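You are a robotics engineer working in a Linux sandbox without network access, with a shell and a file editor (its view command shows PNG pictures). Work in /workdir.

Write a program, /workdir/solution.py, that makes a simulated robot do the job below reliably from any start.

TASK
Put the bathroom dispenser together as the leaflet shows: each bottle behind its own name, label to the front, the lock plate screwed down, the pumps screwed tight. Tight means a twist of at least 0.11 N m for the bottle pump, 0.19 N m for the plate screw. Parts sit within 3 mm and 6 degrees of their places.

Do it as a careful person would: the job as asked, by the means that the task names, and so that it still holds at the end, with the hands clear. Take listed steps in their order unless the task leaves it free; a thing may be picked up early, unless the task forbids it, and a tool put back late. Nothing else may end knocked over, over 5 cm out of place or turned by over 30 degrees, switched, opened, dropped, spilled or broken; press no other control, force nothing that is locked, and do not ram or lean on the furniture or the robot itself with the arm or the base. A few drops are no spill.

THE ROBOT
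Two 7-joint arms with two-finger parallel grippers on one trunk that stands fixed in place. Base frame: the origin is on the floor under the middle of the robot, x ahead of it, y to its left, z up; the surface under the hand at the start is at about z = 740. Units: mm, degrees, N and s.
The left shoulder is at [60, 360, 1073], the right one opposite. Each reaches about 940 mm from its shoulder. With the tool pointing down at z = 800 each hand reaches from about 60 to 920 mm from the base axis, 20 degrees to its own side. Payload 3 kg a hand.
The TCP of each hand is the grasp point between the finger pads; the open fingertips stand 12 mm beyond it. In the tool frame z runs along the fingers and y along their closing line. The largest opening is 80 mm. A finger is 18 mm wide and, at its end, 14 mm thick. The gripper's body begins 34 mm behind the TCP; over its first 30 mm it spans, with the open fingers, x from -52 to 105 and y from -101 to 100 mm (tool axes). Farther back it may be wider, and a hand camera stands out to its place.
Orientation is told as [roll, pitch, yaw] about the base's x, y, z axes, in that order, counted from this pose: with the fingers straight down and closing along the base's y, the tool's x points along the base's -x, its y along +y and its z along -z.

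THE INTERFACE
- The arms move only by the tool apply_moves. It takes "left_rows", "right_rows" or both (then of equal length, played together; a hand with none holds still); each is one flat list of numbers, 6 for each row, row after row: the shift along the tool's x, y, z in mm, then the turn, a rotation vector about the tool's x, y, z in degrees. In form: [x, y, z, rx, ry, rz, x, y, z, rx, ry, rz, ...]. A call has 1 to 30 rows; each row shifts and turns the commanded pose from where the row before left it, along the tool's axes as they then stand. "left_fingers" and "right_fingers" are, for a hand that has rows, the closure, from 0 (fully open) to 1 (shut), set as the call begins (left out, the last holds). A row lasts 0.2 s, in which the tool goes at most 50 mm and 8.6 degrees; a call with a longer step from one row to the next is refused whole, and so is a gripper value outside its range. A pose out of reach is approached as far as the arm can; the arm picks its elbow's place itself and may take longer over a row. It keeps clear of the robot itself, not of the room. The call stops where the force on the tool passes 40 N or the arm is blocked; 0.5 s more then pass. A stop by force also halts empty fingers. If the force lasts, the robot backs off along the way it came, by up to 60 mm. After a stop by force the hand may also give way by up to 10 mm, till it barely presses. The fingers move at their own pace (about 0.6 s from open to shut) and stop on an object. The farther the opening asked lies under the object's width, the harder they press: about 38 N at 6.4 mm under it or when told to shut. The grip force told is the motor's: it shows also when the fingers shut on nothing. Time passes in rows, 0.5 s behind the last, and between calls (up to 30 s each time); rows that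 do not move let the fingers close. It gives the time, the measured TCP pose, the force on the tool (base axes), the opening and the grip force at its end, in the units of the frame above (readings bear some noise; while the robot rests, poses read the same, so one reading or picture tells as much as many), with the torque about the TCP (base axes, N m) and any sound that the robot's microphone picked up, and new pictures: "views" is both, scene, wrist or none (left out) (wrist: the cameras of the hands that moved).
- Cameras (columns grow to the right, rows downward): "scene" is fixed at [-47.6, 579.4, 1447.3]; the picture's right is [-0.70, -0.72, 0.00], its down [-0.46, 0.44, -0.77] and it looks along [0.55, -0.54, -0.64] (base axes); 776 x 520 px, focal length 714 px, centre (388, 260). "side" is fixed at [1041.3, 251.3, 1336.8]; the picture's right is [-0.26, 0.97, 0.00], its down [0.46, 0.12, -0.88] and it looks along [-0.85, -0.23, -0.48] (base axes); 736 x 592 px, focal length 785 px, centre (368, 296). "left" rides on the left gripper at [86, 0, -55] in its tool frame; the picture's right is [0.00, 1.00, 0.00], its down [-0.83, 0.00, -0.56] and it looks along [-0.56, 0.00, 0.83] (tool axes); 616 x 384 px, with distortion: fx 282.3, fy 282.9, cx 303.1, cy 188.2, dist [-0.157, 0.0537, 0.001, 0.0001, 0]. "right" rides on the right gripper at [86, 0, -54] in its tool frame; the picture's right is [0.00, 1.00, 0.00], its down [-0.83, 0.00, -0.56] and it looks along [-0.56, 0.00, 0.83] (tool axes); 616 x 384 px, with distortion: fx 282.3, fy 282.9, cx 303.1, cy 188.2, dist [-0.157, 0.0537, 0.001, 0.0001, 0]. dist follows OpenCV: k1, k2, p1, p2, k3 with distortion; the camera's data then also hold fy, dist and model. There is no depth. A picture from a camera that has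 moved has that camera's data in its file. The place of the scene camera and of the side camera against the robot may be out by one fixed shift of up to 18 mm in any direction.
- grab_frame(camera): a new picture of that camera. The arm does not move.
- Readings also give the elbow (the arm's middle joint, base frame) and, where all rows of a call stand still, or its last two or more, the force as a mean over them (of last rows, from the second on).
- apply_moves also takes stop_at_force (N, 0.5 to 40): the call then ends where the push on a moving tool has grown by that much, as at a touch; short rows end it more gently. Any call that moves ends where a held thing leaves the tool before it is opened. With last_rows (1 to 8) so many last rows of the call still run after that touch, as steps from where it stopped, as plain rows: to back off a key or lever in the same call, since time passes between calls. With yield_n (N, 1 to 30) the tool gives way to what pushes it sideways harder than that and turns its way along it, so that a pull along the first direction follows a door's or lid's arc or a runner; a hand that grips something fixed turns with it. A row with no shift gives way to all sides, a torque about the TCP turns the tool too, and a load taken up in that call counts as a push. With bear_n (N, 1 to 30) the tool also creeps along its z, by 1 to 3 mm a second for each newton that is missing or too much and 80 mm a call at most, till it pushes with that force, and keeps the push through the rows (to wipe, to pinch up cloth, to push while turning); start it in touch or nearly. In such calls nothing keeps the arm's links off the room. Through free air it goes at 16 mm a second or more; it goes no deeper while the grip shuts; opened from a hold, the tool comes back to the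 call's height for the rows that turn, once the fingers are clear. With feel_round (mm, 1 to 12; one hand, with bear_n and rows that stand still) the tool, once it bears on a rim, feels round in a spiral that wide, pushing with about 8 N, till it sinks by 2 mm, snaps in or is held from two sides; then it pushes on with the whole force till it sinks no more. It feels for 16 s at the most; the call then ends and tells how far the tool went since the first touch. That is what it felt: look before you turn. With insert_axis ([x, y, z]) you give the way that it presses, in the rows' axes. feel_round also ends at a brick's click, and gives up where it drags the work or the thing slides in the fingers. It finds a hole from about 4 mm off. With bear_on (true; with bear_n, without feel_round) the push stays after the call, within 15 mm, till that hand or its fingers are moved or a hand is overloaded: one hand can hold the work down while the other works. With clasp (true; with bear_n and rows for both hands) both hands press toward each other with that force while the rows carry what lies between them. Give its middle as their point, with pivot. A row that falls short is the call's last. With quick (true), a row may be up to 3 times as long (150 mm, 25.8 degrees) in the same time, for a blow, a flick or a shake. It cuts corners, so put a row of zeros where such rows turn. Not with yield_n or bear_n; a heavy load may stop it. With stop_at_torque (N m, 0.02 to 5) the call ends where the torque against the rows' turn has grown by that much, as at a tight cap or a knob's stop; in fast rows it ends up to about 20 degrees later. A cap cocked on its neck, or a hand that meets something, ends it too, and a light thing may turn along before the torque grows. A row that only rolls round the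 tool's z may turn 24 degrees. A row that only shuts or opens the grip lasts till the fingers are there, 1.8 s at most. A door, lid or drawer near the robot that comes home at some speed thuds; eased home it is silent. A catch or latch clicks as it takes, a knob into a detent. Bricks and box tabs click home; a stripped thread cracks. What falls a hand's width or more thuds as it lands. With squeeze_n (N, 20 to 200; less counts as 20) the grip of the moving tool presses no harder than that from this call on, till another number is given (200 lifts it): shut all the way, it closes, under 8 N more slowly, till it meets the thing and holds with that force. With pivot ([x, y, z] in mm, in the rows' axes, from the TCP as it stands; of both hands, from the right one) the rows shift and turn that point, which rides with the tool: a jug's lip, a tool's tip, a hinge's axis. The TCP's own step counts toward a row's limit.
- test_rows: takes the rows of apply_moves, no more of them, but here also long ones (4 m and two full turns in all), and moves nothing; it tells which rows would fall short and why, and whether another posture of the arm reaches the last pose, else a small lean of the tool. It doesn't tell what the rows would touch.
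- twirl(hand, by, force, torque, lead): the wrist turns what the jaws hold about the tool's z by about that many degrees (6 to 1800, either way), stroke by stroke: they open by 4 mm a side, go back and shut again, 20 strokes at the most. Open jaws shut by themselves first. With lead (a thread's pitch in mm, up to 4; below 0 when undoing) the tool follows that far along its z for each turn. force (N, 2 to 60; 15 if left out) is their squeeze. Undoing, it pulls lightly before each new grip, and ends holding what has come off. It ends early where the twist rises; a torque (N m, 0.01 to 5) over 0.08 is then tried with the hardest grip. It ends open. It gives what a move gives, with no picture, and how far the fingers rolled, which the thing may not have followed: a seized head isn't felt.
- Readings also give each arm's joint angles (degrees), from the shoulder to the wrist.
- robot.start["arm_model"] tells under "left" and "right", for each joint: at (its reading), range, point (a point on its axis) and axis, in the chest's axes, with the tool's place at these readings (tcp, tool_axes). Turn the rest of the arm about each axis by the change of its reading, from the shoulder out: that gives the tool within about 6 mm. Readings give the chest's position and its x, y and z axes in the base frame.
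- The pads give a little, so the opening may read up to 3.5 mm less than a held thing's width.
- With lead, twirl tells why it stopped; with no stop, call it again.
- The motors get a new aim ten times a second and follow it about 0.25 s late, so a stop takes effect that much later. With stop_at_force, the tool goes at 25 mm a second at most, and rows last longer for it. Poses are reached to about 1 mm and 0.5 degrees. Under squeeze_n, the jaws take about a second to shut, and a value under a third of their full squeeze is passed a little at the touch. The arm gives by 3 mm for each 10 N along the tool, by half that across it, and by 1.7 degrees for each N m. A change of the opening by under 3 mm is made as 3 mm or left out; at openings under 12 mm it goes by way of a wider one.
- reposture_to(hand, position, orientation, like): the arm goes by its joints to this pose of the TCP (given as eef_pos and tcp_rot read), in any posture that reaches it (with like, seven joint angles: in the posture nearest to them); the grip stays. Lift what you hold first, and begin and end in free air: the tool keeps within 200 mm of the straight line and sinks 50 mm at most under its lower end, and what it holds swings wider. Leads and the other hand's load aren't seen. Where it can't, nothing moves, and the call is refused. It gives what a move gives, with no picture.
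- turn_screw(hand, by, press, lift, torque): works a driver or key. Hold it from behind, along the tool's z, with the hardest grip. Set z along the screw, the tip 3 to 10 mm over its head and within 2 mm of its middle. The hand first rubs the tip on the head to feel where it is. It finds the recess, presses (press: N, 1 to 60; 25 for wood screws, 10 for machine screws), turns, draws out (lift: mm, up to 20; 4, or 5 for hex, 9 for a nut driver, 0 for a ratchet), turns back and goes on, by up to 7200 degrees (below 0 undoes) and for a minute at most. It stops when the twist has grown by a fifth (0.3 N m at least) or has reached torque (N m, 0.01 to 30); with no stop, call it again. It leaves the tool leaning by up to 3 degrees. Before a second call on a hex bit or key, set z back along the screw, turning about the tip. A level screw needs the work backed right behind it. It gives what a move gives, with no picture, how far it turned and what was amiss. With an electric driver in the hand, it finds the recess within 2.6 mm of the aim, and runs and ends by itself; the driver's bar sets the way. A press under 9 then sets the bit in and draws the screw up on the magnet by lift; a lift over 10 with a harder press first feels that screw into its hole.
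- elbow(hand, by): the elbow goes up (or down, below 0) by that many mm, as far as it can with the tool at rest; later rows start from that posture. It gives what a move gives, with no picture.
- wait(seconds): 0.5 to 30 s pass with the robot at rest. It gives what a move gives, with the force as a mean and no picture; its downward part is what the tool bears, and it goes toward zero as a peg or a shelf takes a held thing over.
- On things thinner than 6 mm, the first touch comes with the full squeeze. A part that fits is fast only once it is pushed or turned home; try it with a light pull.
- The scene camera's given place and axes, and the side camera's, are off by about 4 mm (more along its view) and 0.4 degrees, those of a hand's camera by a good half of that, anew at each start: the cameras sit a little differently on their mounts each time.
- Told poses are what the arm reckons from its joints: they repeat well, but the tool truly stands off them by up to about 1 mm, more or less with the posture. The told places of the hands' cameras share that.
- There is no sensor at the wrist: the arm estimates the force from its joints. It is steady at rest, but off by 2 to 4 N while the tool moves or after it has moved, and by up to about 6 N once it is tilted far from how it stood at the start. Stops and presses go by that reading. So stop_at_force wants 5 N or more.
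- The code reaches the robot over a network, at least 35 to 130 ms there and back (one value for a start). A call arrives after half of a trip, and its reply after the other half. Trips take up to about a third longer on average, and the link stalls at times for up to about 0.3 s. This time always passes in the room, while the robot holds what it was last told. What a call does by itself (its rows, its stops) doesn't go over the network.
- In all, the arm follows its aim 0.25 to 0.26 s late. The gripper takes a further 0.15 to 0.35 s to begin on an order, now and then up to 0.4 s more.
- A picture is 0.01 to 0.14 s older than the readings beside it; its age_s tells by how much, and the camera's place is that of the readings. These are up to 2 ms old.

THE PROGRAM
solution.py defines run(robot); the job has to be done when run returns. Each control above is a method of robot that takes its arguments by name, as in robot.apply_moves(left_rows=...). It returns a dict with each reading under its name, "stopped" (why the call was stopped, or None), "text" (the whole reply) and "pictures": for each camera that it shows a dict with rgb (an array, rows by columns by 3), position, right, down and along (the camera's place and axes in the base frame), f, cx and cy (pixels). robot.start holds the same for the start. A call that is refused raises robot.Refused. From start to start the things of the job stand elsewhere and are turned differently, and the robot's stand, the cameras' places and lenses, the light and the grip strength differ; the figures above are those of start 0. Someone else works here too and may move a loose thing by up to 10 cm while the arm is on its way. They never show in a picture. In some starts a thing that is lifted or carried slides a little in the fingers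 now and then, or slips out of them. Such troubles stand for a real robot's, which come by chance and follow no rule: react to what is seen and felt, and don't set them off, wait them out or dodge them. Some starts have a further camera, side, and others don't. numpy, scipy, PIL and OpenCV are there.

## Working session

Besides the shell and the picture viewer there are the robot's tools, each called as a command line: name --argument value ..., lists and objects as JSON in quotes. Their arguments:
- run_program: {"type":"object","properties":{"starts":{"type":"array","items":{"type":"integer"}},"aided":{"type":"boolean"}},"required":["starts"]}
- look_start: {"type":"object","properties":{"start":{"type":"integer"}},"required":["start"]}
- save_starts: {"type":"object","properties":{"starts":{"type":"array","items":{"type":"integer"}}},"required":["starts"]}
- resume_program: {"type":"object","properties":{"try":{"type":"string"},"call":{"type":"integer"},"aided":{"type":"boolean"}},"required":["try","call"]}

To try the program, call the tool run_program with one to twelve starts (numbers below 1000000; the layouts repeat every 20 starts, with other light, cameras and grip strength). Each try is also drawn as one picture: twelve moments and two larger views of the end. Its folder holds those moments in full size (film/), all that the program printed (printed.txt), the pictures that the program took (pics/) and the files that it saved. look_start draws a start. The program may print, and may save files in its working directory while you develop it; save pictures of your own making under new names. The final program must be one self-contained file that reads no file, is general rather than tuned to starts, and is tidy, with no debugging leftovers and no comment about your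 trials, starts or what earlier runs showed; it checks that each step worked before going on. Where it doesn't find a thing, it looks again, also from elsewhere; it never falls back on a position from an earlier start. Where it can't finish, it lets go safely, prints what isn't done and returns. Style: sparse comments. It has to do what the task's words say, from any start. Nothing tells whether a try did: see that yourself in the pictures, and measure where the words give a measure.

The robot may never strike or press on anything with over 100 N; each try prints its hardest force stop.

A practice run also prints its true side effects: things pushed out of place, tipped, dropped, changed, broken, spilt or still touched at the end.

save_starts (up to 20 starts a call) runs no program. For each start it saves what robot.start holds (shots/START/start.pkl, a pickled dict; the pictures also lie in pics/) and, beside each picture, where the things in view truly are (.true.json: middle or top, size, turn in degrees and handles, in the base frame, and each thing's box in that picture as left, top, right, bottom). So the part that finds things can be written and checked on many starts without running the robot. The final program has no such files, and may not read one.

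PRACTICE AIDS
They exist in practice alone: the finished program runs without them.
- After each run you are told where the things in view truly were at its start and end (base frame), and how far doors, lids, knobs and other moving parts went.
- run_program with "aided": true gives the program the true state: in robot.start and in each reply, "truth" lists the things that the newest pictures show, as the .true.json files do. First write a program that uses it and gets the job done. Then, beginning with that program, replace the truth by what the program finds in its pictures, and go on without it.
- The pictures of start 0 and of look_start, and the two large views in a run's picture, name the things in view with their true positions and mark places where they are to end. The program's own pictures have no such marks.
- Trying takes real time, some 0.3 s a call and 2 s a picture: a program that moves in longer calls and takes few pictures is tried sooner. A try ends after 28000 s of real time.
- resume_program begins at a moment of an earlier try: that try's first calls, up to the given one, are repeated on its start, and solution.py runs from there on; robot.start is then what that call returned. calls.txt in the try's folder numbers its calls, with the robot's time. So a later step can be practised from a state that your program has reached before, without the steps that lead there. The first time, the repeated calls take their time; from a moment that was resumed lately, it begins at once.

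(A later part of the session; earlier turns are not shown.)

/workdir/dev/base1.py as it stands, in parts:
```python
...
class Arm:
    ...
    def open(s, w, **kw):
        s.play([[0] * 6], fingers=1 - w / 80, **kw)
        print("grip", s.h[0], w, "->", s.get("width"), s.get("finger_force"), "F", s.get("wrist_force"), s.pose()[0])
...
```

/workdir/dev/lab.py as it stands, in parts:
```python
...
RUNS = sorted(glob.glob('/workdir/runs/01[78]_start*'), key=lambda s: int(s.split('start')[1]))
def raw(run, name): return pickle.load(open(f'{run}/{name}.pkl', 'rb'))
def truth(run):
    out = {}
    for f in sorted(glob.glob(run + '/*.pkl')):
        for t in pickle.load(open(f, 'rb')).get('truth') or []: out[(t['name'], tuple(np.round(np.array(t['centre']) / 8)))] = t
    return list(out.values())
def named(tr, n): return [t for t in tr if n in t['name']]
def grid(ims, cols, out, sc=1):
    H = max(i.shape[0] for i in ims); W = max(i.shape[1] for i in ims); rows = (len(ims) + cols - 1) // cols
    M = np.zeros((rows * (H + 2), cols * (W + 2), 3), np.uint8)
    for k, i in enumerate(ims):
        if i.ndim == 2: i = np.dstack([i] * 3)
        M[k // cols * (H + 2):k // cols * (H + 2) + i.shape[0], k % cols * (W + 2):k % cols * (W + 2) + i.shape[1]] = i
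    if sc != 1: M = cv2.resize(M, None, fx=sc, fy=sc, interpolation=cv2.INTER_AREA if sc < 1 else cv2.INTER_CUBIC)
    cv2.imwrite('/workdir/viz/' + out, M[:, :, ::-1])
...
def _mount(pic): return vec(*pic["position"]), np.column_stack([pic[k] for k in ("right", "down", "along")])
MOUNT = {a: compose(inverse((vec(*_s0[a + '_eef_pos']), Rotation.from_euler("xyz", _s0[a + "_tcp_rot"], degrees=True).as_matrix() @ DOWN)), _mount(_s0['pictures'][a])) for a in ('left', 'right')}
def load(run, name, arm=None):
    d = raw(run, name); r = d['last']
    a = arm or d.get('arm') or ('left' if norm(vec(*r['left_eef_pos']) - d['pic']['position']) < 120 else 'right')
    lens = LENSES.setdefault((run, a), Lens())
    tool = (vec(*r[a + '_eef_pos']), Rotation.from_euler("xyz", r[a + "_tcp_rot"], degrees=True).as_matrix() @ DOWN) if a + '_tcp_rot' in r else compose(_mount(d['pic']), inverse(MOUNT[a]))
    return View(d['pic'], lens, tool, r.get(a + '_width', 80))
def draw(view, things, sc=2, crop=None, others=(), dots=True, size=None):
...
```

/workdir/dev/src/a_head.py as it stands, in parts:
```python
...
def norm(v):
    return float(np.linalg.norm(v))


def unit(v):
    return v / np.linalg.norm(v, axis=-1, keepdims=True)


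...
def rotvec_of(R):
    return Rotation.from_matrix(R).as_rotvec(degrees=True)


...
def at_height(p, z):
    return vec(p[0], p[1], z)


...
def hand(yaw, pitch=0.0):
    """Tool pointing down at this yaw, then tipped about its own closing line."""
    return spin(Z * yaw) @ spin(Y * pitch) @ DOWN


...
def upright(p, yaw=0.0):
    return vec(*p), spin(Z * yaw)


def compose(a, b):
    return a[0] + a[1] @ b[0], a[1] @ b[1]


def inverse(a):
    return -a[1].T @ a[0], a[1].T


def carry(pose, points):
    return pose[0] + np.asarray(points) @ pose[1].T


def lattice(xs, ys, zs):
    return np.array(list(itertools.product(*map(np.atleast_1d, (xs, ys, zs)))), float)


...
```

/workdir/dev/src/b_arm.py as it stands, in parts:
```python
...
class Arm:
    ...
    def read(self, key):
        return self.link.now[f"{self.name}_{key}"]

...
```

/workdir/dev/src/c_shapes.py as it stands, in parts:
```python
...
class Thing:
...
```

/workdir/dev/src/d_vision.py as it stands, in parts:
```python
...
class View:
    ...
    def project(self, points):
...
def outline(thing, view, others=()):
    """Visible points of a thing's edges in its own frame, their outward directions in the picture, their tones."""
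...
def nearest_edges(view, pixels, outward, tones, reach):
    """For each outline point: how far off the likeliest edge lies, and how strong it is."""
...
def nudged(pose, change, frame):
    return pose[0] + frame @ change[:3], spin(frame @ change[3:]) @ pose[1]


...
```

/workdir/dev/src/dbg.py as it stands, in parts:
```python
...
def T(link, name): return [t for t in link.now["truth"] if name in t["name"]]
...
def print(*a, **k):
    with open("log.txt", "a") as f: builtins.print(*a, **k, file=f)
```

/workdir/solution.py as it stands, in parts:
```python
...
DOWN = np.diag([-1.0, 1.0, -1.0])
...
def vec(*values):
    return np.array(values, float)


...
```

View /workdir/viz/m1.png

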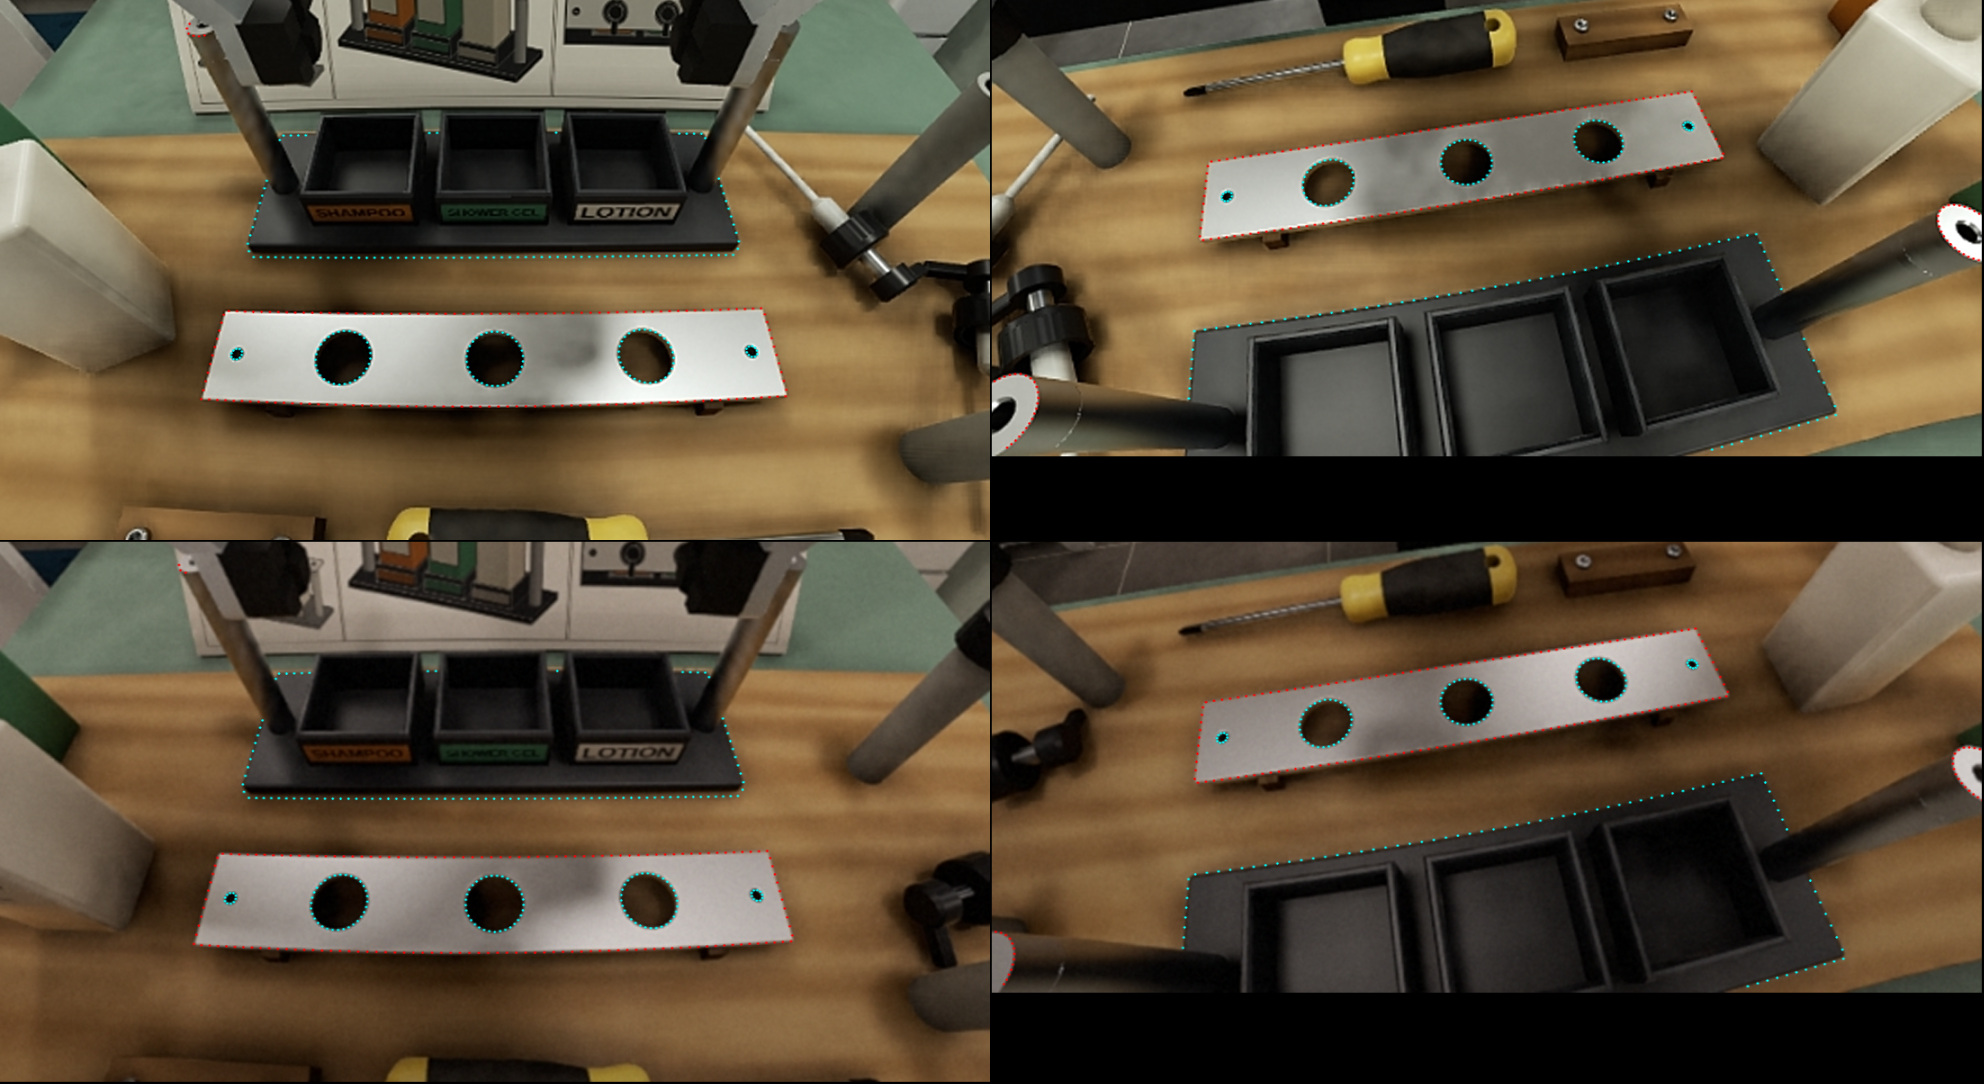

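```bash
cd /workdir; ls shots | tr '\n' ' '; cat > dev/t4.py <<'E'
exec(open('/workdir/dev/lab.py').read())
for k in range(8):
    s=pickle.load(open(f'/workdir/shots/{k}/start.pkl','rb'))
    out=[]
    for a in ('left','right'):
        m=compose(inverse((vec(*s[a + '_eef_pos']), Rotation.from_euler("xyz", s[a + "_tcp_rot"], degrees=True).as_matrix() @ DOWN)), _mount(s['pictures'][a]))
        p=s['pictures'][a]
        out+=[m[0],rotvec_of(MOUNT[a][1].T@m[1]),round(p['f'],1),round(p['cx'],1),round(p['cy'],1),np.array(p['dist'][:2])]
    print(k,*out)
print(raw(RUNS[0],'r1')['last'].keys(), raw(RUNS[6],'r1')['last'].keys())
E
python3 dev/t4.py
```

```text
0 1 10 11 12 13 14 15 16 17 18 19 2 3 4 5 6 7 8 9 0 [ 86.21  -0.74 -54.05] [-0.  0. -0.] 282.3 303.1 188.2 [-0.16  0.05] [ 86.6   0.8 -54.8] [ 0. -0. -0.] 282.3 303.1 188.2 [-0.16  0.05]
1 [ 86.5   0.3 -54.1] [ 0.01 -0.01 -0.04] 282.3 303.1 188.2 [-0.16  0.05] [ 85.3   0.8 -55.1] [0.06 0.04 0.03] 282.3 303.1 188.2 [-0.16  0.05]
2 [ 86.61  -0.04 -53.75] [-0.03 -0.09  0.05] 282.3 303.1 188.2 [-0.16  0.05] [ 85.7   0.9 -55.2] [-0.03 -0.09  0.06] 282.3 303.1 188.2 [-0.16  0.05]
3 [ 86.4   -0.15 -54.  ] [-0.08  0.05 -0.08] 282.3 303.1 188.2 [-0.16  0.05] [ 85.8    0.7  -54.75] [-0.05  0.01 -0.05] 282.3 303.1 188.2 [-0.16  0.05]
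4 [ 85.   -0.1 -54.3] [-0.08 -0.13 -0.1 ] 282.3 303.1 188.2 [-0.16  0.05] [ 85.8  -1.  -55.1] [-0.08 -0.08 -0.02] 282.3 303.1 188.2 [-0.16  0.05]
5 [ 85.41   0.7  -53.65] [-0.02  0.01 -0.11] 282.3 303.1 188.2 [-0.16  0.05] [ 84.8  -0.3 -55.2] [-0.02  0.    0.  ] 282.3 303.1 188.2 [-0.16  0.05]
6 [ 87.71   0.66 -52.75] [-0.16 -0.05 -0.05] 282.3 303.1 188.2 [-0.16  0.05] [ 84.9    0.2  -55.05] [-0.12 -0.02  0.  ] 282.3 303.1 188.2 [-0.16  0.05]
7 [ 84.9   -0.55 -54.1 ] [-0.04 -0.06 -0.01] 282.3 303.1 188.2 [-0.16  0.05] [ 86.1   -0.35 -54.85] [0.   0.01 0.03] 282.3 303.1 188.2 [-0.16  0.05]
dict_keys(['stopped', 'text', 'taken', 'truth']) dict_keys(['stopped', 'text', 'taken', 'truth'])
```

```bash
cd /workdir; cat > dev/t4.py <<'E'
exec(open('/workdir/dev/lab.py').read())
n=0
for f in sorted(glob.glob('/workdir/runs/0[01]*_start*/*.pkl')):
    d=pickle.load(open(f,'rb'))
    if not isinstance(d,dict) or 'last' not in d or 'pic' not in d: continue
    s=d['last']
    if 'left_eef_pos' not in s: continue
    for a in ('left','right'):
        if norm(vec(*s[a+'_eef_pos'])-d['pic']['position'])<110:
            m=compose(inverse((vec(*s[a + '_eef_pos']), Rotation.from_euler("xyz", s[a + "_tcp_rot"], degrees=True).as_matrix() @ DOWN)), _mount(d['pic']))
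            n+=1
            if n%3==0: print(f[14:],a[0],m[0],rotvec_of(MOUNT[a][1].T@m[1]),s[a+'_tcp_rot'])
E
python3 dev/t4.py | head -40
```

```text
002_start0/holder_t.pkl l [ 86.16  -0.31 -53.7 ] [-0.08  0.01 -0.06] [0.1, 34.0, 0.0]
002_start0/leaf3.pkl l [ 87.07  -0.78 -53.85] [-0.02 -0.1  -0.05] [0.0, -19.9, 0.3]
002_start0/leaf6.pkl l [ 86.82  -0.56 -53.93] [-0.08  0.   -0.05] [-0.1, -9.9, 0.2]
002_start0/pump_f2.pkl r [ 85.56   0.93 -54.65] [-0.02 -0.09  0.05] [0.2, 0.1, 60.6]
002_start0/screws_t.pkl l [ 86.31  -0.33 -53.32] [-0.07  0.01  0.01] [0.0, 33.9, 0.1]
003_start0/g_front.pkl l [ 85.77  -1.05 -53.8 ] [-0.02 -0.06 -0.08] [-0.1, -55.8, -89.6]
003_start0/g_front4.pkl l [ 85.88  -1.01 -53.96] [-0.   -0.05 -0.13] [0.0, -55.8, -89.7]
004_start6/above_plate.pkl l [ 88.39  -0.48 -52.74] [-0.08  0.01 -0.02] [-0.2, 0.1, -90.0]
004_start6/above_shower.pkl l [ 88.29  -0.29 -52.75] [-0.07 -0.    0.01] [-0.1, 0.1, -90.0]
004_start6/held_plate.pkl l [ 88.21  -0.39 -52.75] [-0.08  0.03 -0.03] [-0.1, -0.1, -90.0]
004_start6/held_shower.pkl l [ 88.2  -0.1 -52.7] [-0.03 -0.05 -0.04] [0.0, 0.0, -90.0]
004_start6/in_screw.pkl l [ 87.47   1.   -52.79] [-0.15 -0.06 -0.03] [0.0, 0.4, 0.2]
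005_start6/above_plate.pkl r [ 85.7  -0.8 -55.1] [-0.   -0.1  -0.07] [-0.1, 0.0, 89.8]
005_start6/held_plate.pkl r [ 85.59  -0.99 -55.05] [-0.08 -0.02 -0.05] [-0.1, 0.1, 89.8]
005_start6/hole_l.pkl l [ 87.61   0.91 -52.95] [-0.12 -0.03 -0.03] [-0.1, -0.1, 0.0]
005_start6/in_screw1.pkl l [ 87.4    0.84 -52.8 ] [-0.09 -0.04 -0.1 ] [0.1, 0.0, -0.1]
006_start6/drv_above.pkl l [ 86.11   0.45 -52.85] [-0.12 -0.14 -0.11] [0.0, -0.1, 90.1]
006_start6/drv_held.pkl l [ 86.12   0.25 -52.9 ] [-0.06 -0.11 -0.08] [0.0, -0.2, 90.1]
006_start6/drv_side3.pkl l [ 88.12  -0.03 -54.34] [-0.01 -0.03 -0.02] [0.1, -55.9, -90.2]
006_start6/ho_far.pkl r [ 84.43   0.32 -54.98] [-0.12  0.   -0.04] [45.0, 0.0, -0.1]
007_start6/done1.pkl r [ 85.39  -0.79 -54.86] [ 0.01 -0.09 -0.04] [0.8, -0.7, 98.8]
008_start6/drv_at.pkl l [ 86.61   0.08 -52.74] [-0.1  -0.07 -0.08] [0.2, -2.7, 90.0]
008_start6/drv_side.pkl l [ 88.31  -0.15 -53.79] [-0.04 -0.02  0.03] [-0.5, -56.1, -89.5]
008_start6/ho_done.pkl r [ 84.97   0.29 -54.63] [-0.05  0.01 -0.05] [44.9, 0.0, 0.1]
008_start6/ho_near.pkl r [ 84.94   0.26 -54.59] [-0.1   0.09 -0.08] [44.9, 0.1, 0.1]
009_start6/done1.pkl r [ 85.08   0.45 -55.17] [-0.01  0.02 -0.  ] [-0.4, 0.9, -33.2]
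010_start6/tw.pkl l [ 87.4    1.36 -52.73] [-0.14 -0.1  -0.07] [1.3, -1.4, 7.1]
011_start6/in2.pkl r [ 85.05   0.1  -55.04] [-0.09  0.06 -0.04] [0.1, -0.5, -10.1]
011_start6/over2.pkl r [ 86.61   0.01 -55.  ] [ 0.03 -0.07 -0.03] [-0.3, 0.2, 169.8]
015_start6/pump_done408.pkl r [ 85.17   0.19 -55.05] [-0.09  0.03  0.02] [4.7, 1.3, -3.9]
015_start6/pump_grip448.pkl r [ 84.6    0.04 -55.25] [-0.09  0.03  0.  ] [0.2, 0.1, 0.1]
015_start6/pump_in408.pkl r [ 86.28   0.45 -55.15] [0.08 0.04 0.01] [0.1, 0.1, -125.8]
015_start6/pump_over448.pkl r [ 84.89   0.49 -55.06] [-0.04 -0.04  0.01] [0.1, 0.3, 0.2]
```

```bash
cd /workdir; cat > dev/t4.py <<'E'
exec(open('/workdir/dev/lab.py').read())
from scipy.optimize import least_squares
for run in RUNS[:10]:
    tr=truth(run); q=named(tr,'lock')[0]; h=named(tr,'holder')[0]
    for a,names in (('r',['r0','r1','r2']),('l',['l0','l1','l2','l7'])):
        vs=[load(run,n) for n in names]; lens=vs[0].lens
        P=Thing(PLATE,upright((*q['centre'][:2],762))); H=Thing(HOLDER,upright((*h['centre'][:2],750)))
        fit([P,H],vs,lens=lens,reaches=(8,6,4,3,2,2,2))
        pairs=[]
        for v in vs:
            pts,out,tones=outline(P,v,[H]); px=v.project(carry(P.pose,pts)); off,s=nearest_edges(v,px,out,tones,2)
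            pairs.append((v,pts,out,px+off[:,None]*out))
        p0=P.pose; e0=lens.error.copy(); f0=[(v.picture['f'],v.picture['fy'],list(v.picture['dist'])) for v in vs]
        def res(x,zoom):
            lens.error=x[:6]; pose=nudged(p0,vec(x[6],x[7],0,0,0,x[8]),np.eye(3)); r=[]
            for (v,pts,out,e),f in zip(pairs,f0):
                v.picture['f'],v.picture['fy']=f[0]*(1+zoom*x[9]/100),f[1]*(1+zoom*x[9]/100)
                r.append(((v.project(carry(pose,pts))-e)*out).sum(1)-x[10])
            return np.concatenate(r+[x[:3]/5,x[3:6]/.5,[x[9]/10]])
        for zoom in (0,1):
            s=least_squares(res,np.r_[e0,0,0,0,0,0],args=(zoom,),loss='soft_l1',f_scale=0.3)
            print(run[-2:],a,s.x[:6],'zoom%% %.2f grow %.2f rms %.3f'%(s.x[9],s.x[10],np.sqrt(np.median(s.fun**2))),end=' | ')
        print()
E
python3 dev/t4.py
```

```text
20 r [ 0.78 -1.76 -6.6  -0.12  0.17 -0.01] zoom% 0.00 grow -0.07 rms 0.164 | 20 r [ 0.82 -1.77 -6.45 -0.12  0.16  0.01] zoom% -0.06 grow -0.07 rms 0.164 | 
20 l [-1.29  0.51 -4.13 -0.2  -0.1  -0.22] zoom% 0.00 grow 0.04 rms 0.162 | 20 l [-1.33  0.43 -3.85 -0.21 -0.09 -0.22] zoom% -0.11 grow 0.03 rms 0.161 | 
21 r [-0.53  1.79  0.07 -0.09  0.41 -0.26] zoom% 0.00 grow -0.06 rms 0.155 | 21 r [-0.53  1.86 -0.16 -0.07  0.41 -0.26] zoom% 0.10 grow -0.06 rms 0.155 | 
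21 l [ 0.14  0.68 -1.77 -0.08  0.23 -0.2 ] zoom% 0.00 grow -0.04 rms 0.128 | 21 l [ 0.13  0.67 -1.72 -0.08  0.23 -0.2 ] zoom% -0.02 grow -0.04 rms 0.127 | 
22 r [-1.86  0.01  2.63 -0.25  0.28  0.02] zoom% 0.00 grow -0.01 rms 0.141 | 22 r [-1.93 -0.28  3.4  -0.32  0.3  -0.  ] zoom% -0.32 grow -0.02 rms 0.142 | 
22 l [ 0.08 -1.01  0.06  0.02 -0.08  0.08] zoom% 0.00 grow -0.02 rms 0.134 | 22 l [ 0.22 -0.87 -0.43  0.05 -0.11  0.08] zoom% 0.21 grow -0.02 rms 0.131 | 
24 r [-1.27 -0.71 -2.59  0.17  0.43 -0.06] zoom% 0.00 grow -0.07 rms 0.226 | 24 r [-1.15 -0.79 -2.21  0.15  0.39 -0.02] zoom% -0.15 grow -0.07 rms 0.226 | 
24 l [-0.45  3.44  0.61  0.06 -0.08  0.19] zoom% 0.00 grow -0.05 rms 0.149 | 24 l [-0.44  3.46  0.55  0.07 -0.08  0.19] zoom% 0.02 grow -0.04 rms 0.149 | 
27 r [-1.18 -0.24  4.27 -0.15  0.1   0.05] zoom% 0.00 grow -0.05 rms 0.141 | 27 r [-1.15 -0.07  3.75 -0.11  0.09  0.05] zoom% 0.22 grow -0.05 rms 0.137 | 
27 l [ 1.37  0.17  0.36  0.33 -0.    0.16] zoom% 0.00 grow 0.02 rms 0.153 | 27 l [1.3  0.11 0.58 0.32 0.01 0.16] zoom% -0.10 grow 0.02 rms 0.152 | 
28 r [ 0.81 -0.09 -0.79 -0.2  -0.02 -0.01] zoom% 0.00 grow -0.04 rms 0.132 | 28 r [ 0.79  0.   -1.27 -0.18 -0.02 -0.03] zoom% 0.20 grow -0.04 rms 0.131 | 
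28 l [-1.77  1.42 -3.95  0.08 -0.23 -0.  ] zoom% 0.00 grow 0.00 rms 0.135 | 28 l [-1.9   1.34 -3.5   0.06 -0.21 -0.01] zoom% -0.19 grow -0.00 rms 0.136 | 
29 r [-1.19  3.01  5.89  0.17  0.14 -0.23] zoom% 0.00 grow -0.03 rms 0.183 | 29 r [-1.18  3.03  5.78  0.17  0.14 -0.24] zoom% 0.05 grow -0.03 rms 0.184 | 
29 l [-1.06  3.74 -3.74 -0.09  0.03 -0.18] zoom% 0.00 grow 0.01 rms 0.155 | 29 l [-1.1   3.72 -3.61 -0.09  0.04 -0.18] zoom% -0.05 grow 0.01 rms 0.154 | 
30 r [-1.09  1.1  -0.34 -0.21  0.2   0.05] zoom% 0.00 grow -0.06 rms 0.157 | 30 r [-1.17  1.33 -1.13 -0.15  0.22  0.01] zoom% 0.33 grow -0.05 rms 0.153 | 
30 l [-0.23  0.48  1.85 -0.14 -0.02  0.15] zoom% 0.00 grow -0.00 rms 0.147 | 30 l [-0.24  0.47  1.89 -0.14 -0.02  0.15] zoom% -0.02 grow -0.00 rms 0.148 | 
31 r [-0.91 -1.17 -4.61  0.11  0.18  0.06] zoom% 0.00 grow -0.03 rms 0.139 | 31 r [-0.91 -1.19 -4.48  0.11  0.18  0.06] zoom% -0.05 grow -0.03 rms 0.139 | 
31 l [ 0.23  0.77 -2.76 -0.11 -0.04  0.11] zoom% 0.00 grow -0.06 rms 0.167 | 31 l [ 0.1   0.71 -2.39 -0.13 -0.01  0.11] zoom% -0.16 grow -0.06 rms 0.165 | 
32 r [-0.75  1.62 -1.16  0.03 -0.04 -0.05] zoom% 0.00 grow -0.05 rms 0.212 | 32 r [-0.67  2.11 -2.74  0.14 -0.06 -0.05] zoom% 0.66 grow -0.04 rms 0.190 | 
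32 l [ 0.04  0.61 -4.03 -0.27 -0.06  0.19] zoom% 0.00 grow -0.02 rms 0.145 | 32 l [ 0.28  0.8  -4.8  -0.22 -0.11  0.19] zoom% 0.33 grow -0.01 rms 0.149 | 
```

```bash
cd /workdir; cat > dev/t4.py <<'E'
exec(open('/workdir/dev/lab.py').read())
ims=[]
for run,n in ((RUNS[0],'r2'),(RUNS[2],'l7'),(RUNS[4],'r4')):
    v=load(run,n); 
    for y in (45,-45):
        ims.append(draw(v,[],sc=5,crop=v.hand.at(0,y,-5),size=(520,480)))
grid(ims,3,'m1.png',1)
E
python3 dev/t4.py
```

```text
(no output)
```

View /workdir/viz/m1.png

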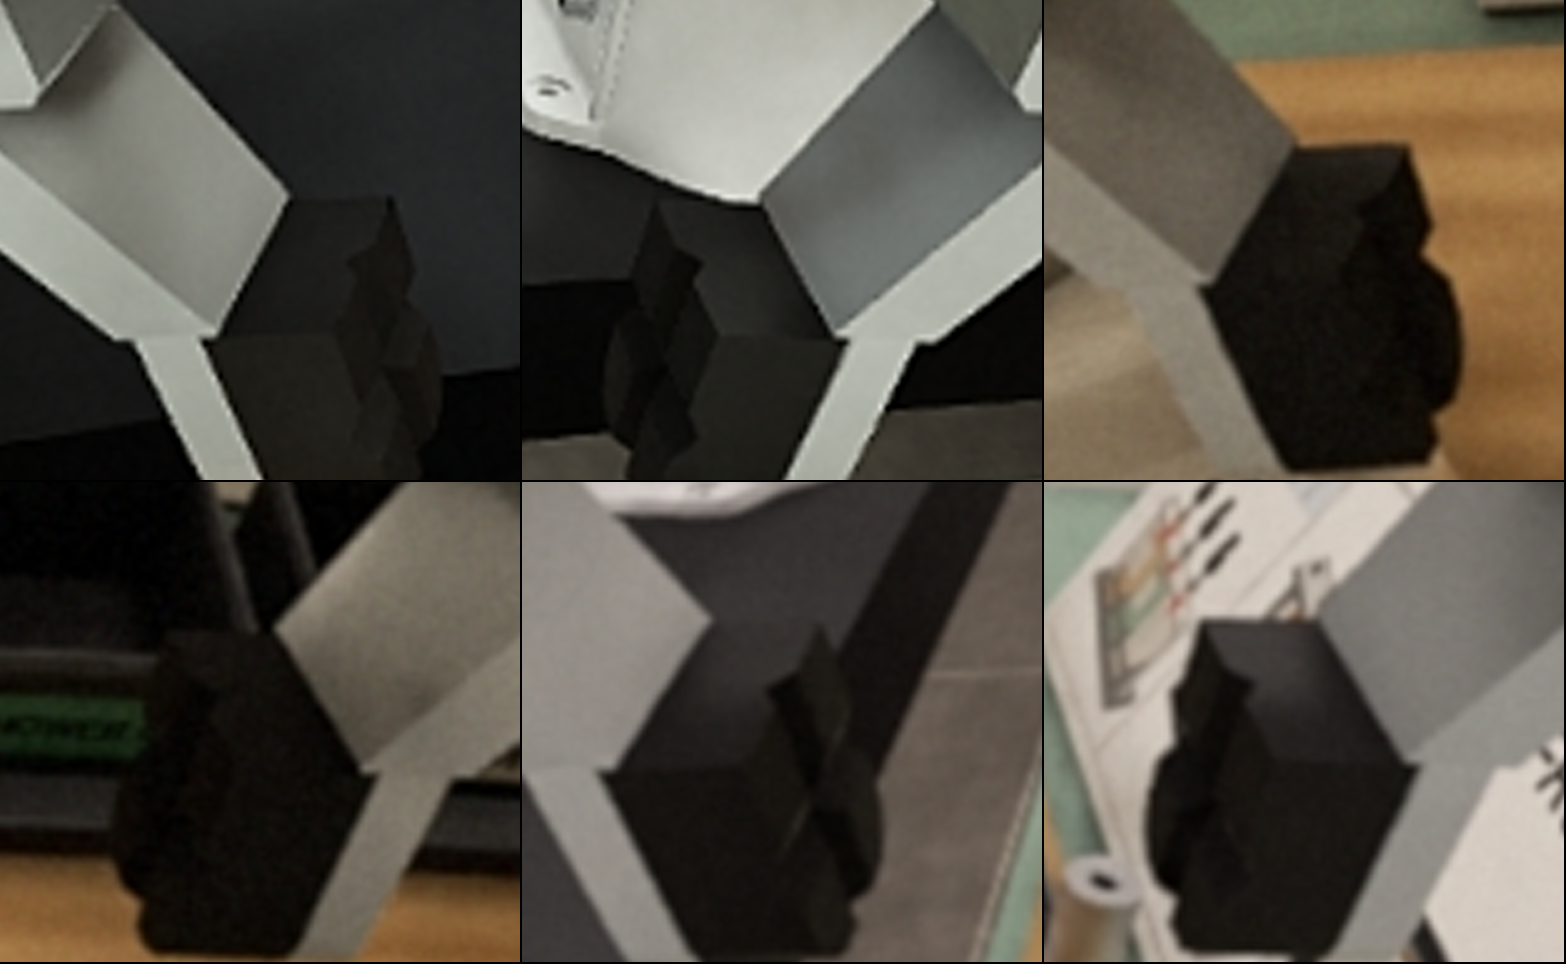

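```bash
cd /workdir; cat > dev/t4.py <<'E'
exec(open('/workdir/dev/lab.py').read())
from scipy.optimize import least_squares
for a in MOUNT: MOUNT[a]=(vec(86,0,-54.5),MOUNT[a][1])
def seam(par,w=80):
    t,z0,x0=par; P=[];D=[]
    for s in (1,-1):
        y=s*(w/2+t)
        for x in np.linspace(-7,7,12): P.append((x,y,z0)); D.append((s,0,0))
        for z in np.linspace(z0+1.5,10,16): P.append((x0,y,z)); D.append((0,0,s))
    return np.array(P),np.array(D,float)
res=[]
for run in RUNS:
    tr=truth(run); q=named(tr,'lock')[0]; h=named(tr,'holder')[0]
    for a,names in (('r',['r0','r1','r2']),('l',['l0','l1','l2','l7'])):
        vs=[load(run,n) for n in names]; lens=vs[0].lens
        P=Thing(PLATE,upright((*q['centre'][:2],762))); H=Thing(HOLDER,upright((*h['centre'][:2],750)))
        fit([P],vs,others=[H],lens=lens,reaches=(8,6,4,3,2,2,2))
        v=vs[2]; par=vec(10,-12,9); dx=np.zeros(2)
        for reach in (10,8,5,3,2):
            p,d=seam(par); W=carry(v.hand.pose,p+(0,dx[0],0)); px=v.project(W); al=unit(v.project(carry(v.hand.pose,p+(0,dx[0],0)+0.1*d))-px); out=al[:,::-1]*(1,-1)
            c=v.project(carry(v.hand.pose,p*(0,1,0)*0.9)); out*=np.sign(((px-c)*out).sum(1))[:,None]
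            off,s=nearest_edges(v,px,out,-np.ones(len(p)),reach); e=px+off[:,None]*out
            def r(x): return ((v.project(carry(v.hand.pose,seam((x[0],x[1],9))[0]+(0,x[2],0)))-e)*out).sum(1)
            so=least_squares(r,[par[0],par[1],dx[0]],loss='soft_l1',f_scale=0.3); par[:2]=so.x[:2]; dx[0]=so.x[2]
        res.append([*so.x,np.sqrt(np.mean(so.fun**2)),*lens.error]); print(run[-2:],a,np.array(res[-1]))
res=np.array(res); print(res.mean(0),res.std(0)); print(res[::2].mean(0),res[1::2].mean(0))
E
python3 dev/t4.py
```

```text
20 r [ 9.78 -5.87 -0.35  0.46  0.86 -1.46 -6.35 -0.04  0.13  0.11]
20 l [ 9.35 -8.13 -0.11  0.88 -1.31  0.47 -4.17 -0.2  -0.09 -0.22]
21 r [  9.25 -10.9   -0.17   1.12  -0.28   1.7    0.23  -0.11   0.31  -0.06]
21 l [ 9.25 -5.14  0.08  0.3   0.18  0.71 -1.69 -0.07  0.22 -0.21]
22 r [ 9.66 -9.54 -0.29  1.05 -1.69 -0.01  2.66 -0.26  0.22  0.1 ]
22 l [ 9.4  -9.45 -0.15  1.    0.03 -0.99  0.07  0.03 -0.07  0.06]
24 r [  9.05 -12.33   0.05   1.01  -0.91  -0.43  -2.37   0.24   0.31   0.11]
24 l [ 9.3  -8.95  0.05  1.   -0.44  3.4   0.66  0.06 -0.08  0.18]
27 r [ 9.55 -7.16  0.23  0.85 -1.16 -0.2   4.38 -0.14  0.1   0.02]
27 l [ 9.36 -9.15 -0.43  0.98  1.36  0.09  0.31  0.31 -0.    0.17]
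28 r [  9.48 -11.29   0.44   1.1    0.8   -0.06  -0.68  -0.19  -0.02   0.  ]
28 l [ 9.37 -8.02  0.31  0.77 -1.77  1.4  -3.95  0.07 -0.23 -0.  ]
29 r [ 9.31 -9.79  0.29  0.85 -1.19  2.99  5.94  0.17  0.13 -0.19]
29 l [ 9.17 -8.31 -0.16  0.95 -1.05  3.67 -3.74 -0.1   0.03 -0.18]
30 r [  9.29 -13.53  -0.27   1.07  -1.04   1.13  -0.21  -0.19   0.18   0.08]
30 l [ 9.23 -8.26 -0.01  0.88 -0.22  0.48  1.85 -0.14 -0.02  0.15]
31 r [ 9.6  -8.28  0.07  0.9  -0.86 -1.15 -4.51  0.12  0.18  0.03]
31 l [  9.74 -10.9    0.09   0.91   0.28   0.85  -2.65  -0.09  -0.05   0.09]
32 r [  8.99 -12.4    0.47   1.13  -0.69   1.6   -1.06   0.03  -0.05  -0.04]
32 l [ 9.37 -8.27 -0.31  0.9   0.04  0.64 -4.   -0.26 -0.06  0.18]
33 r [  9.25 -11.21   0.23   1.13   0.46  -1.24   8.37  -0.22   0.08  -0.05]
33 l [  9.76 -11.58  -0.33   1.01  -1.53  -1.34   3.73  -0.22   0.03   0.15]
34 r [ 9.72 -7.42  0.25  0.96 -0.15  0.75 -2.71 -0.17 -0.1  -0.26]
34 l [ 9.51 -8.95 -0.14  0.95 -1.47  0.92 -2.14  0.06  0.24  0.33]
35 r [ 9.73 -6.29 -0.32  0.74  0.36  0.28 -2.93 -0.34  0.02  0.03]
35 l [ 9.21 -6.68  0.3   0.59  0.52  1.06 -3.2  -0.05 -0.33  0.04]
37 r [  9.01 -11.57   0.49   0.98   0.96   3.29   4.23  -0.05   0.05  -0.15]
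37 l [ 9.44 -9.23 -0.57  0.87 -0.54  0.3   0.69 -0.16  0.25 -0.09]
38 r [ 9.33 -7.42  0.26  0.76 -1.16 -1.58  1.39 -0.05  0.1  -0.14]
38 l [ 9.77 -9.54 -0.    0.89  3.44 -0.59 -2.31 -0.38 -0.2   0.17]
39 r [  9.46 -10.33   0.57   1.06   1.76  -0.27   1.14  -0.05   0.23   0.11]
39 l [ 9.71 -7.05  0.98  0.75  0.42  1.18 -4.17  0.12  0.08 -0.1 ]
[ 9.42 -9.15  0.05  0.9  -0.19  0.55 -0.54 -0.07  0.05  0.01] [0.23 2.01 0.34 0.18 1.12 1.38 3.34 0.16 0.15 0.14]
[ 9.4  -9.71  0.12  0.95 -0.24  0.33  0.47 -0.08  0.12 -0.02] [ 9.43 -8.6  -0.03  0.85 -0.13  0.77 -1.54 -0.06 -0.02  0.05]
```

```bash
cd /workdir; sed -i 's/par=vec(10,-12,9)/par=vec(9.3,-5,9)/; s/for reach in (10,8,5,3,2)/for reach in (5,4,3,2,2)/; s/; print(run\[-2:\],a,np.array(res\[-1\]))//' dev/t4.py; cat >> dev/t4.py <<'E'
print(res[:,:4].T)
im=cv2.resize(v.picture['rgb'],None,fx=6,fy=6,interpolation=cv2.INTER_CUBIC)
for u in v.project(carry(v.hand.pose,seam(par)[0]+(0,dx[0],0))): cv2.circle(im,tuple(np.int32((u+.5)*6-.5)),2,(255,0,0),-1)
for u in v.project(carry(v.hand.pose,lattice((-9,9),(40,-40,49.3,-49.3,54,-54),(-5,12)))): cv2.circle(im,tuple(np.int32((u+.5)*6-.5)),3,(0,255,255),-1)
u=np.int32(v.project(v.hand.at(0,0,0))*6); grid([im[max(u[1]-330,0):u[1]+250,u[0]-1000:u[0]+1000]],1,'m1.png',0.8)
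E
python3 dev/t4.py
```

```text
[ 9.41 -4.87  0.09  0.41 -0.19  0.55 -0.54 -0.07  0.05  0.01] [0.22 0.75 0.29 0.11 1.12 1.38 3.34 0.16 0.15 0.14]
[ 9.42 -4.31  0.14  0.33 -0.24  0.33  0.47 -0.08  0.12 -0.02] [ 9.41 -5.43  0.04  0.48 -0.13  0.77 -1.54 -0.06 -0.02  0.05]
[[ 9.78  9.35  9.25  9.25  9.62  9.37  9.08  9.26  9.53  9.35  9.52  9.33  9.3   9.19  9.5   9.21  9.61  9.7   8.99  9.34  9.25  9.75  9.73  9.46  9.73  9.21  9.01  9.4   9.31  9.77  9.44  9.7 ]
 [-3.41 -4.72 -5.   -5.15 -3.91 -5.46 -4.39 -6.03 -4.4  -5.13 -4.21 -5.4  -4.26 -5.64 -3.91 -5.25 -3.74 -5.41 -4.43 -5.45 -4.85 -5.04 -4.16 -5.66 -3.99 -6.67 -4.92 -6.44 -4.79 -4.85 -4.61 -4.57]
 [-0.33 -0.09 -0.14  0.08 -0.16 -0.01  0.1   0.11  0.24 -0.35  0.49  0.35  0.31 -0.09  0.01  0.06  0.07  0.13  0.39 -0.24  0.25 -0.21  0.24 -0.03 -0.34  0.3   0.4  -0.41  0.23  0.04  0.48  0.97]
 [ 0.24  0.34  0.43  0.41  0.2   0.49  0.34  0.53  0.32  0.45  0.35  0.58  0.32  0.46  0.24  0.46  0.24  0.48  0.42  0.48  0.43  0.53  0.35  0.56  0.2   0.58  0.42  0.57  0.35  0.39  0.44  0.39]]
```

View /workdir/viz/m1.png

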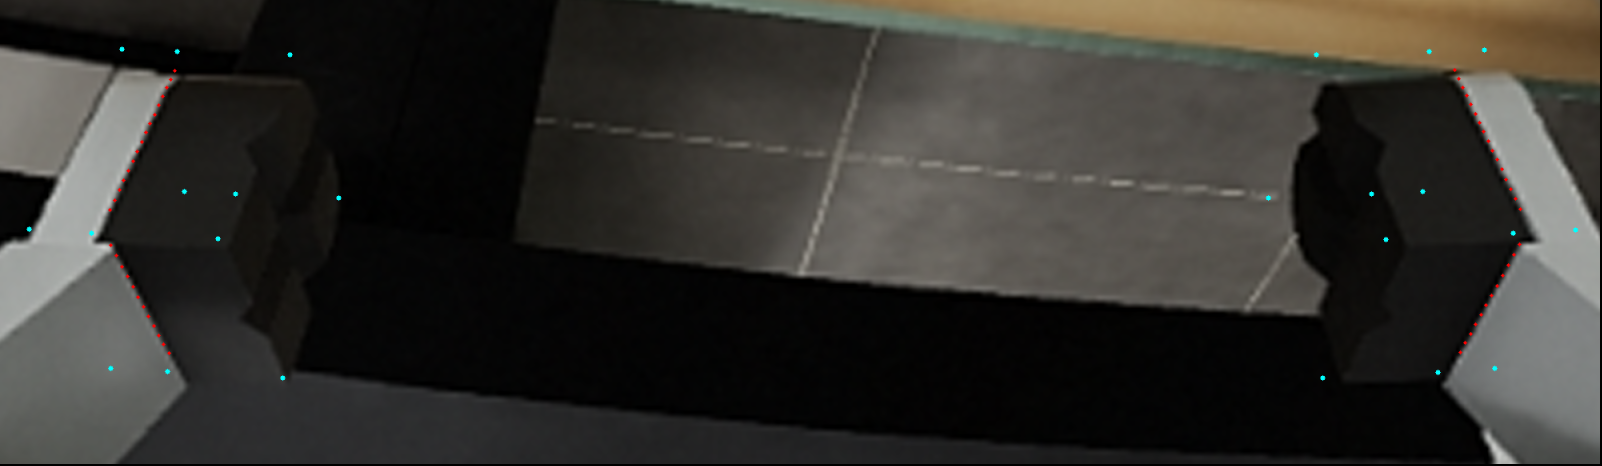

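```bash
cd /workdir; cat > dev/t4.py <<'E'
exec(open('/workdir/dev/lab.py').read())
ims=[]
for run in RUNS:
    tr=truth(run); B=at_height(named(tr,'dispenser job board')[0]['centre'],750)
    ly=[t for t in named(tr,'pump') if t['tilt']>20]; sc=[t for t in named(tr,'plate screw') if t['tilt']>20]
    print(run[-2:],[(t['centre']-B,t['yaw'],t['tilt']) for t in ly],[(t['centre']-B,t['yaw'],t['tilt']) for t in sc])
    if ly:
        v=load(run,'r4'); ims.append(draw(v,[],sc=1,crop=B+(-10,-230,20),size=(440,340)))
grid(ims,4,'m1.png',1)
E
python3 dev/t4.py
```

```text
20 [(array([ -37., -240.,   14.]), 63.0, 90), (array([  73., -194.,   15.]), -65.0, 90)] []
21 [] []
22 [] []
24 [(array([ -32., -266.,   14.]), -79.0, 90)] [(array([-115.,  207.,    3.]), 87.0, 78)]
27 [(array([ -24., -245.,   14.]), 59.0, 90)] []
28 [(array([ -20., -272.,   14.]), -166.0, 90)] []
29 [] [(array([-81., 188.,   4.]), -56.0, 77)]
30 [(array([ -33., -266.,   14.]), -94.0, 90)] [(array([-90., 187.,   3.]), 128.0, 78), (array([-74., 100.,   3.]), 142.0, 78)]
31 [(array([ -15., -265.,   14.]), 90.0, 90)] []
32 [(array([ -36., -273.,   14.]), -105.0, 90)] []
33 [(array([ -13., -260.,   14.]), -75.0, 90)] []
34 [] []
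35 [] [(array([-119.,  184.,    4.]), 144.0, 77)]
37 [] [(array([-87., 178.,   4.]), -86.0, 77)]
38 [(array([ -26., -244.,   14.]), 108.0, 90)] []
39 [(array([ -28., -253.,   14.]), 84.0, 90)] []
```

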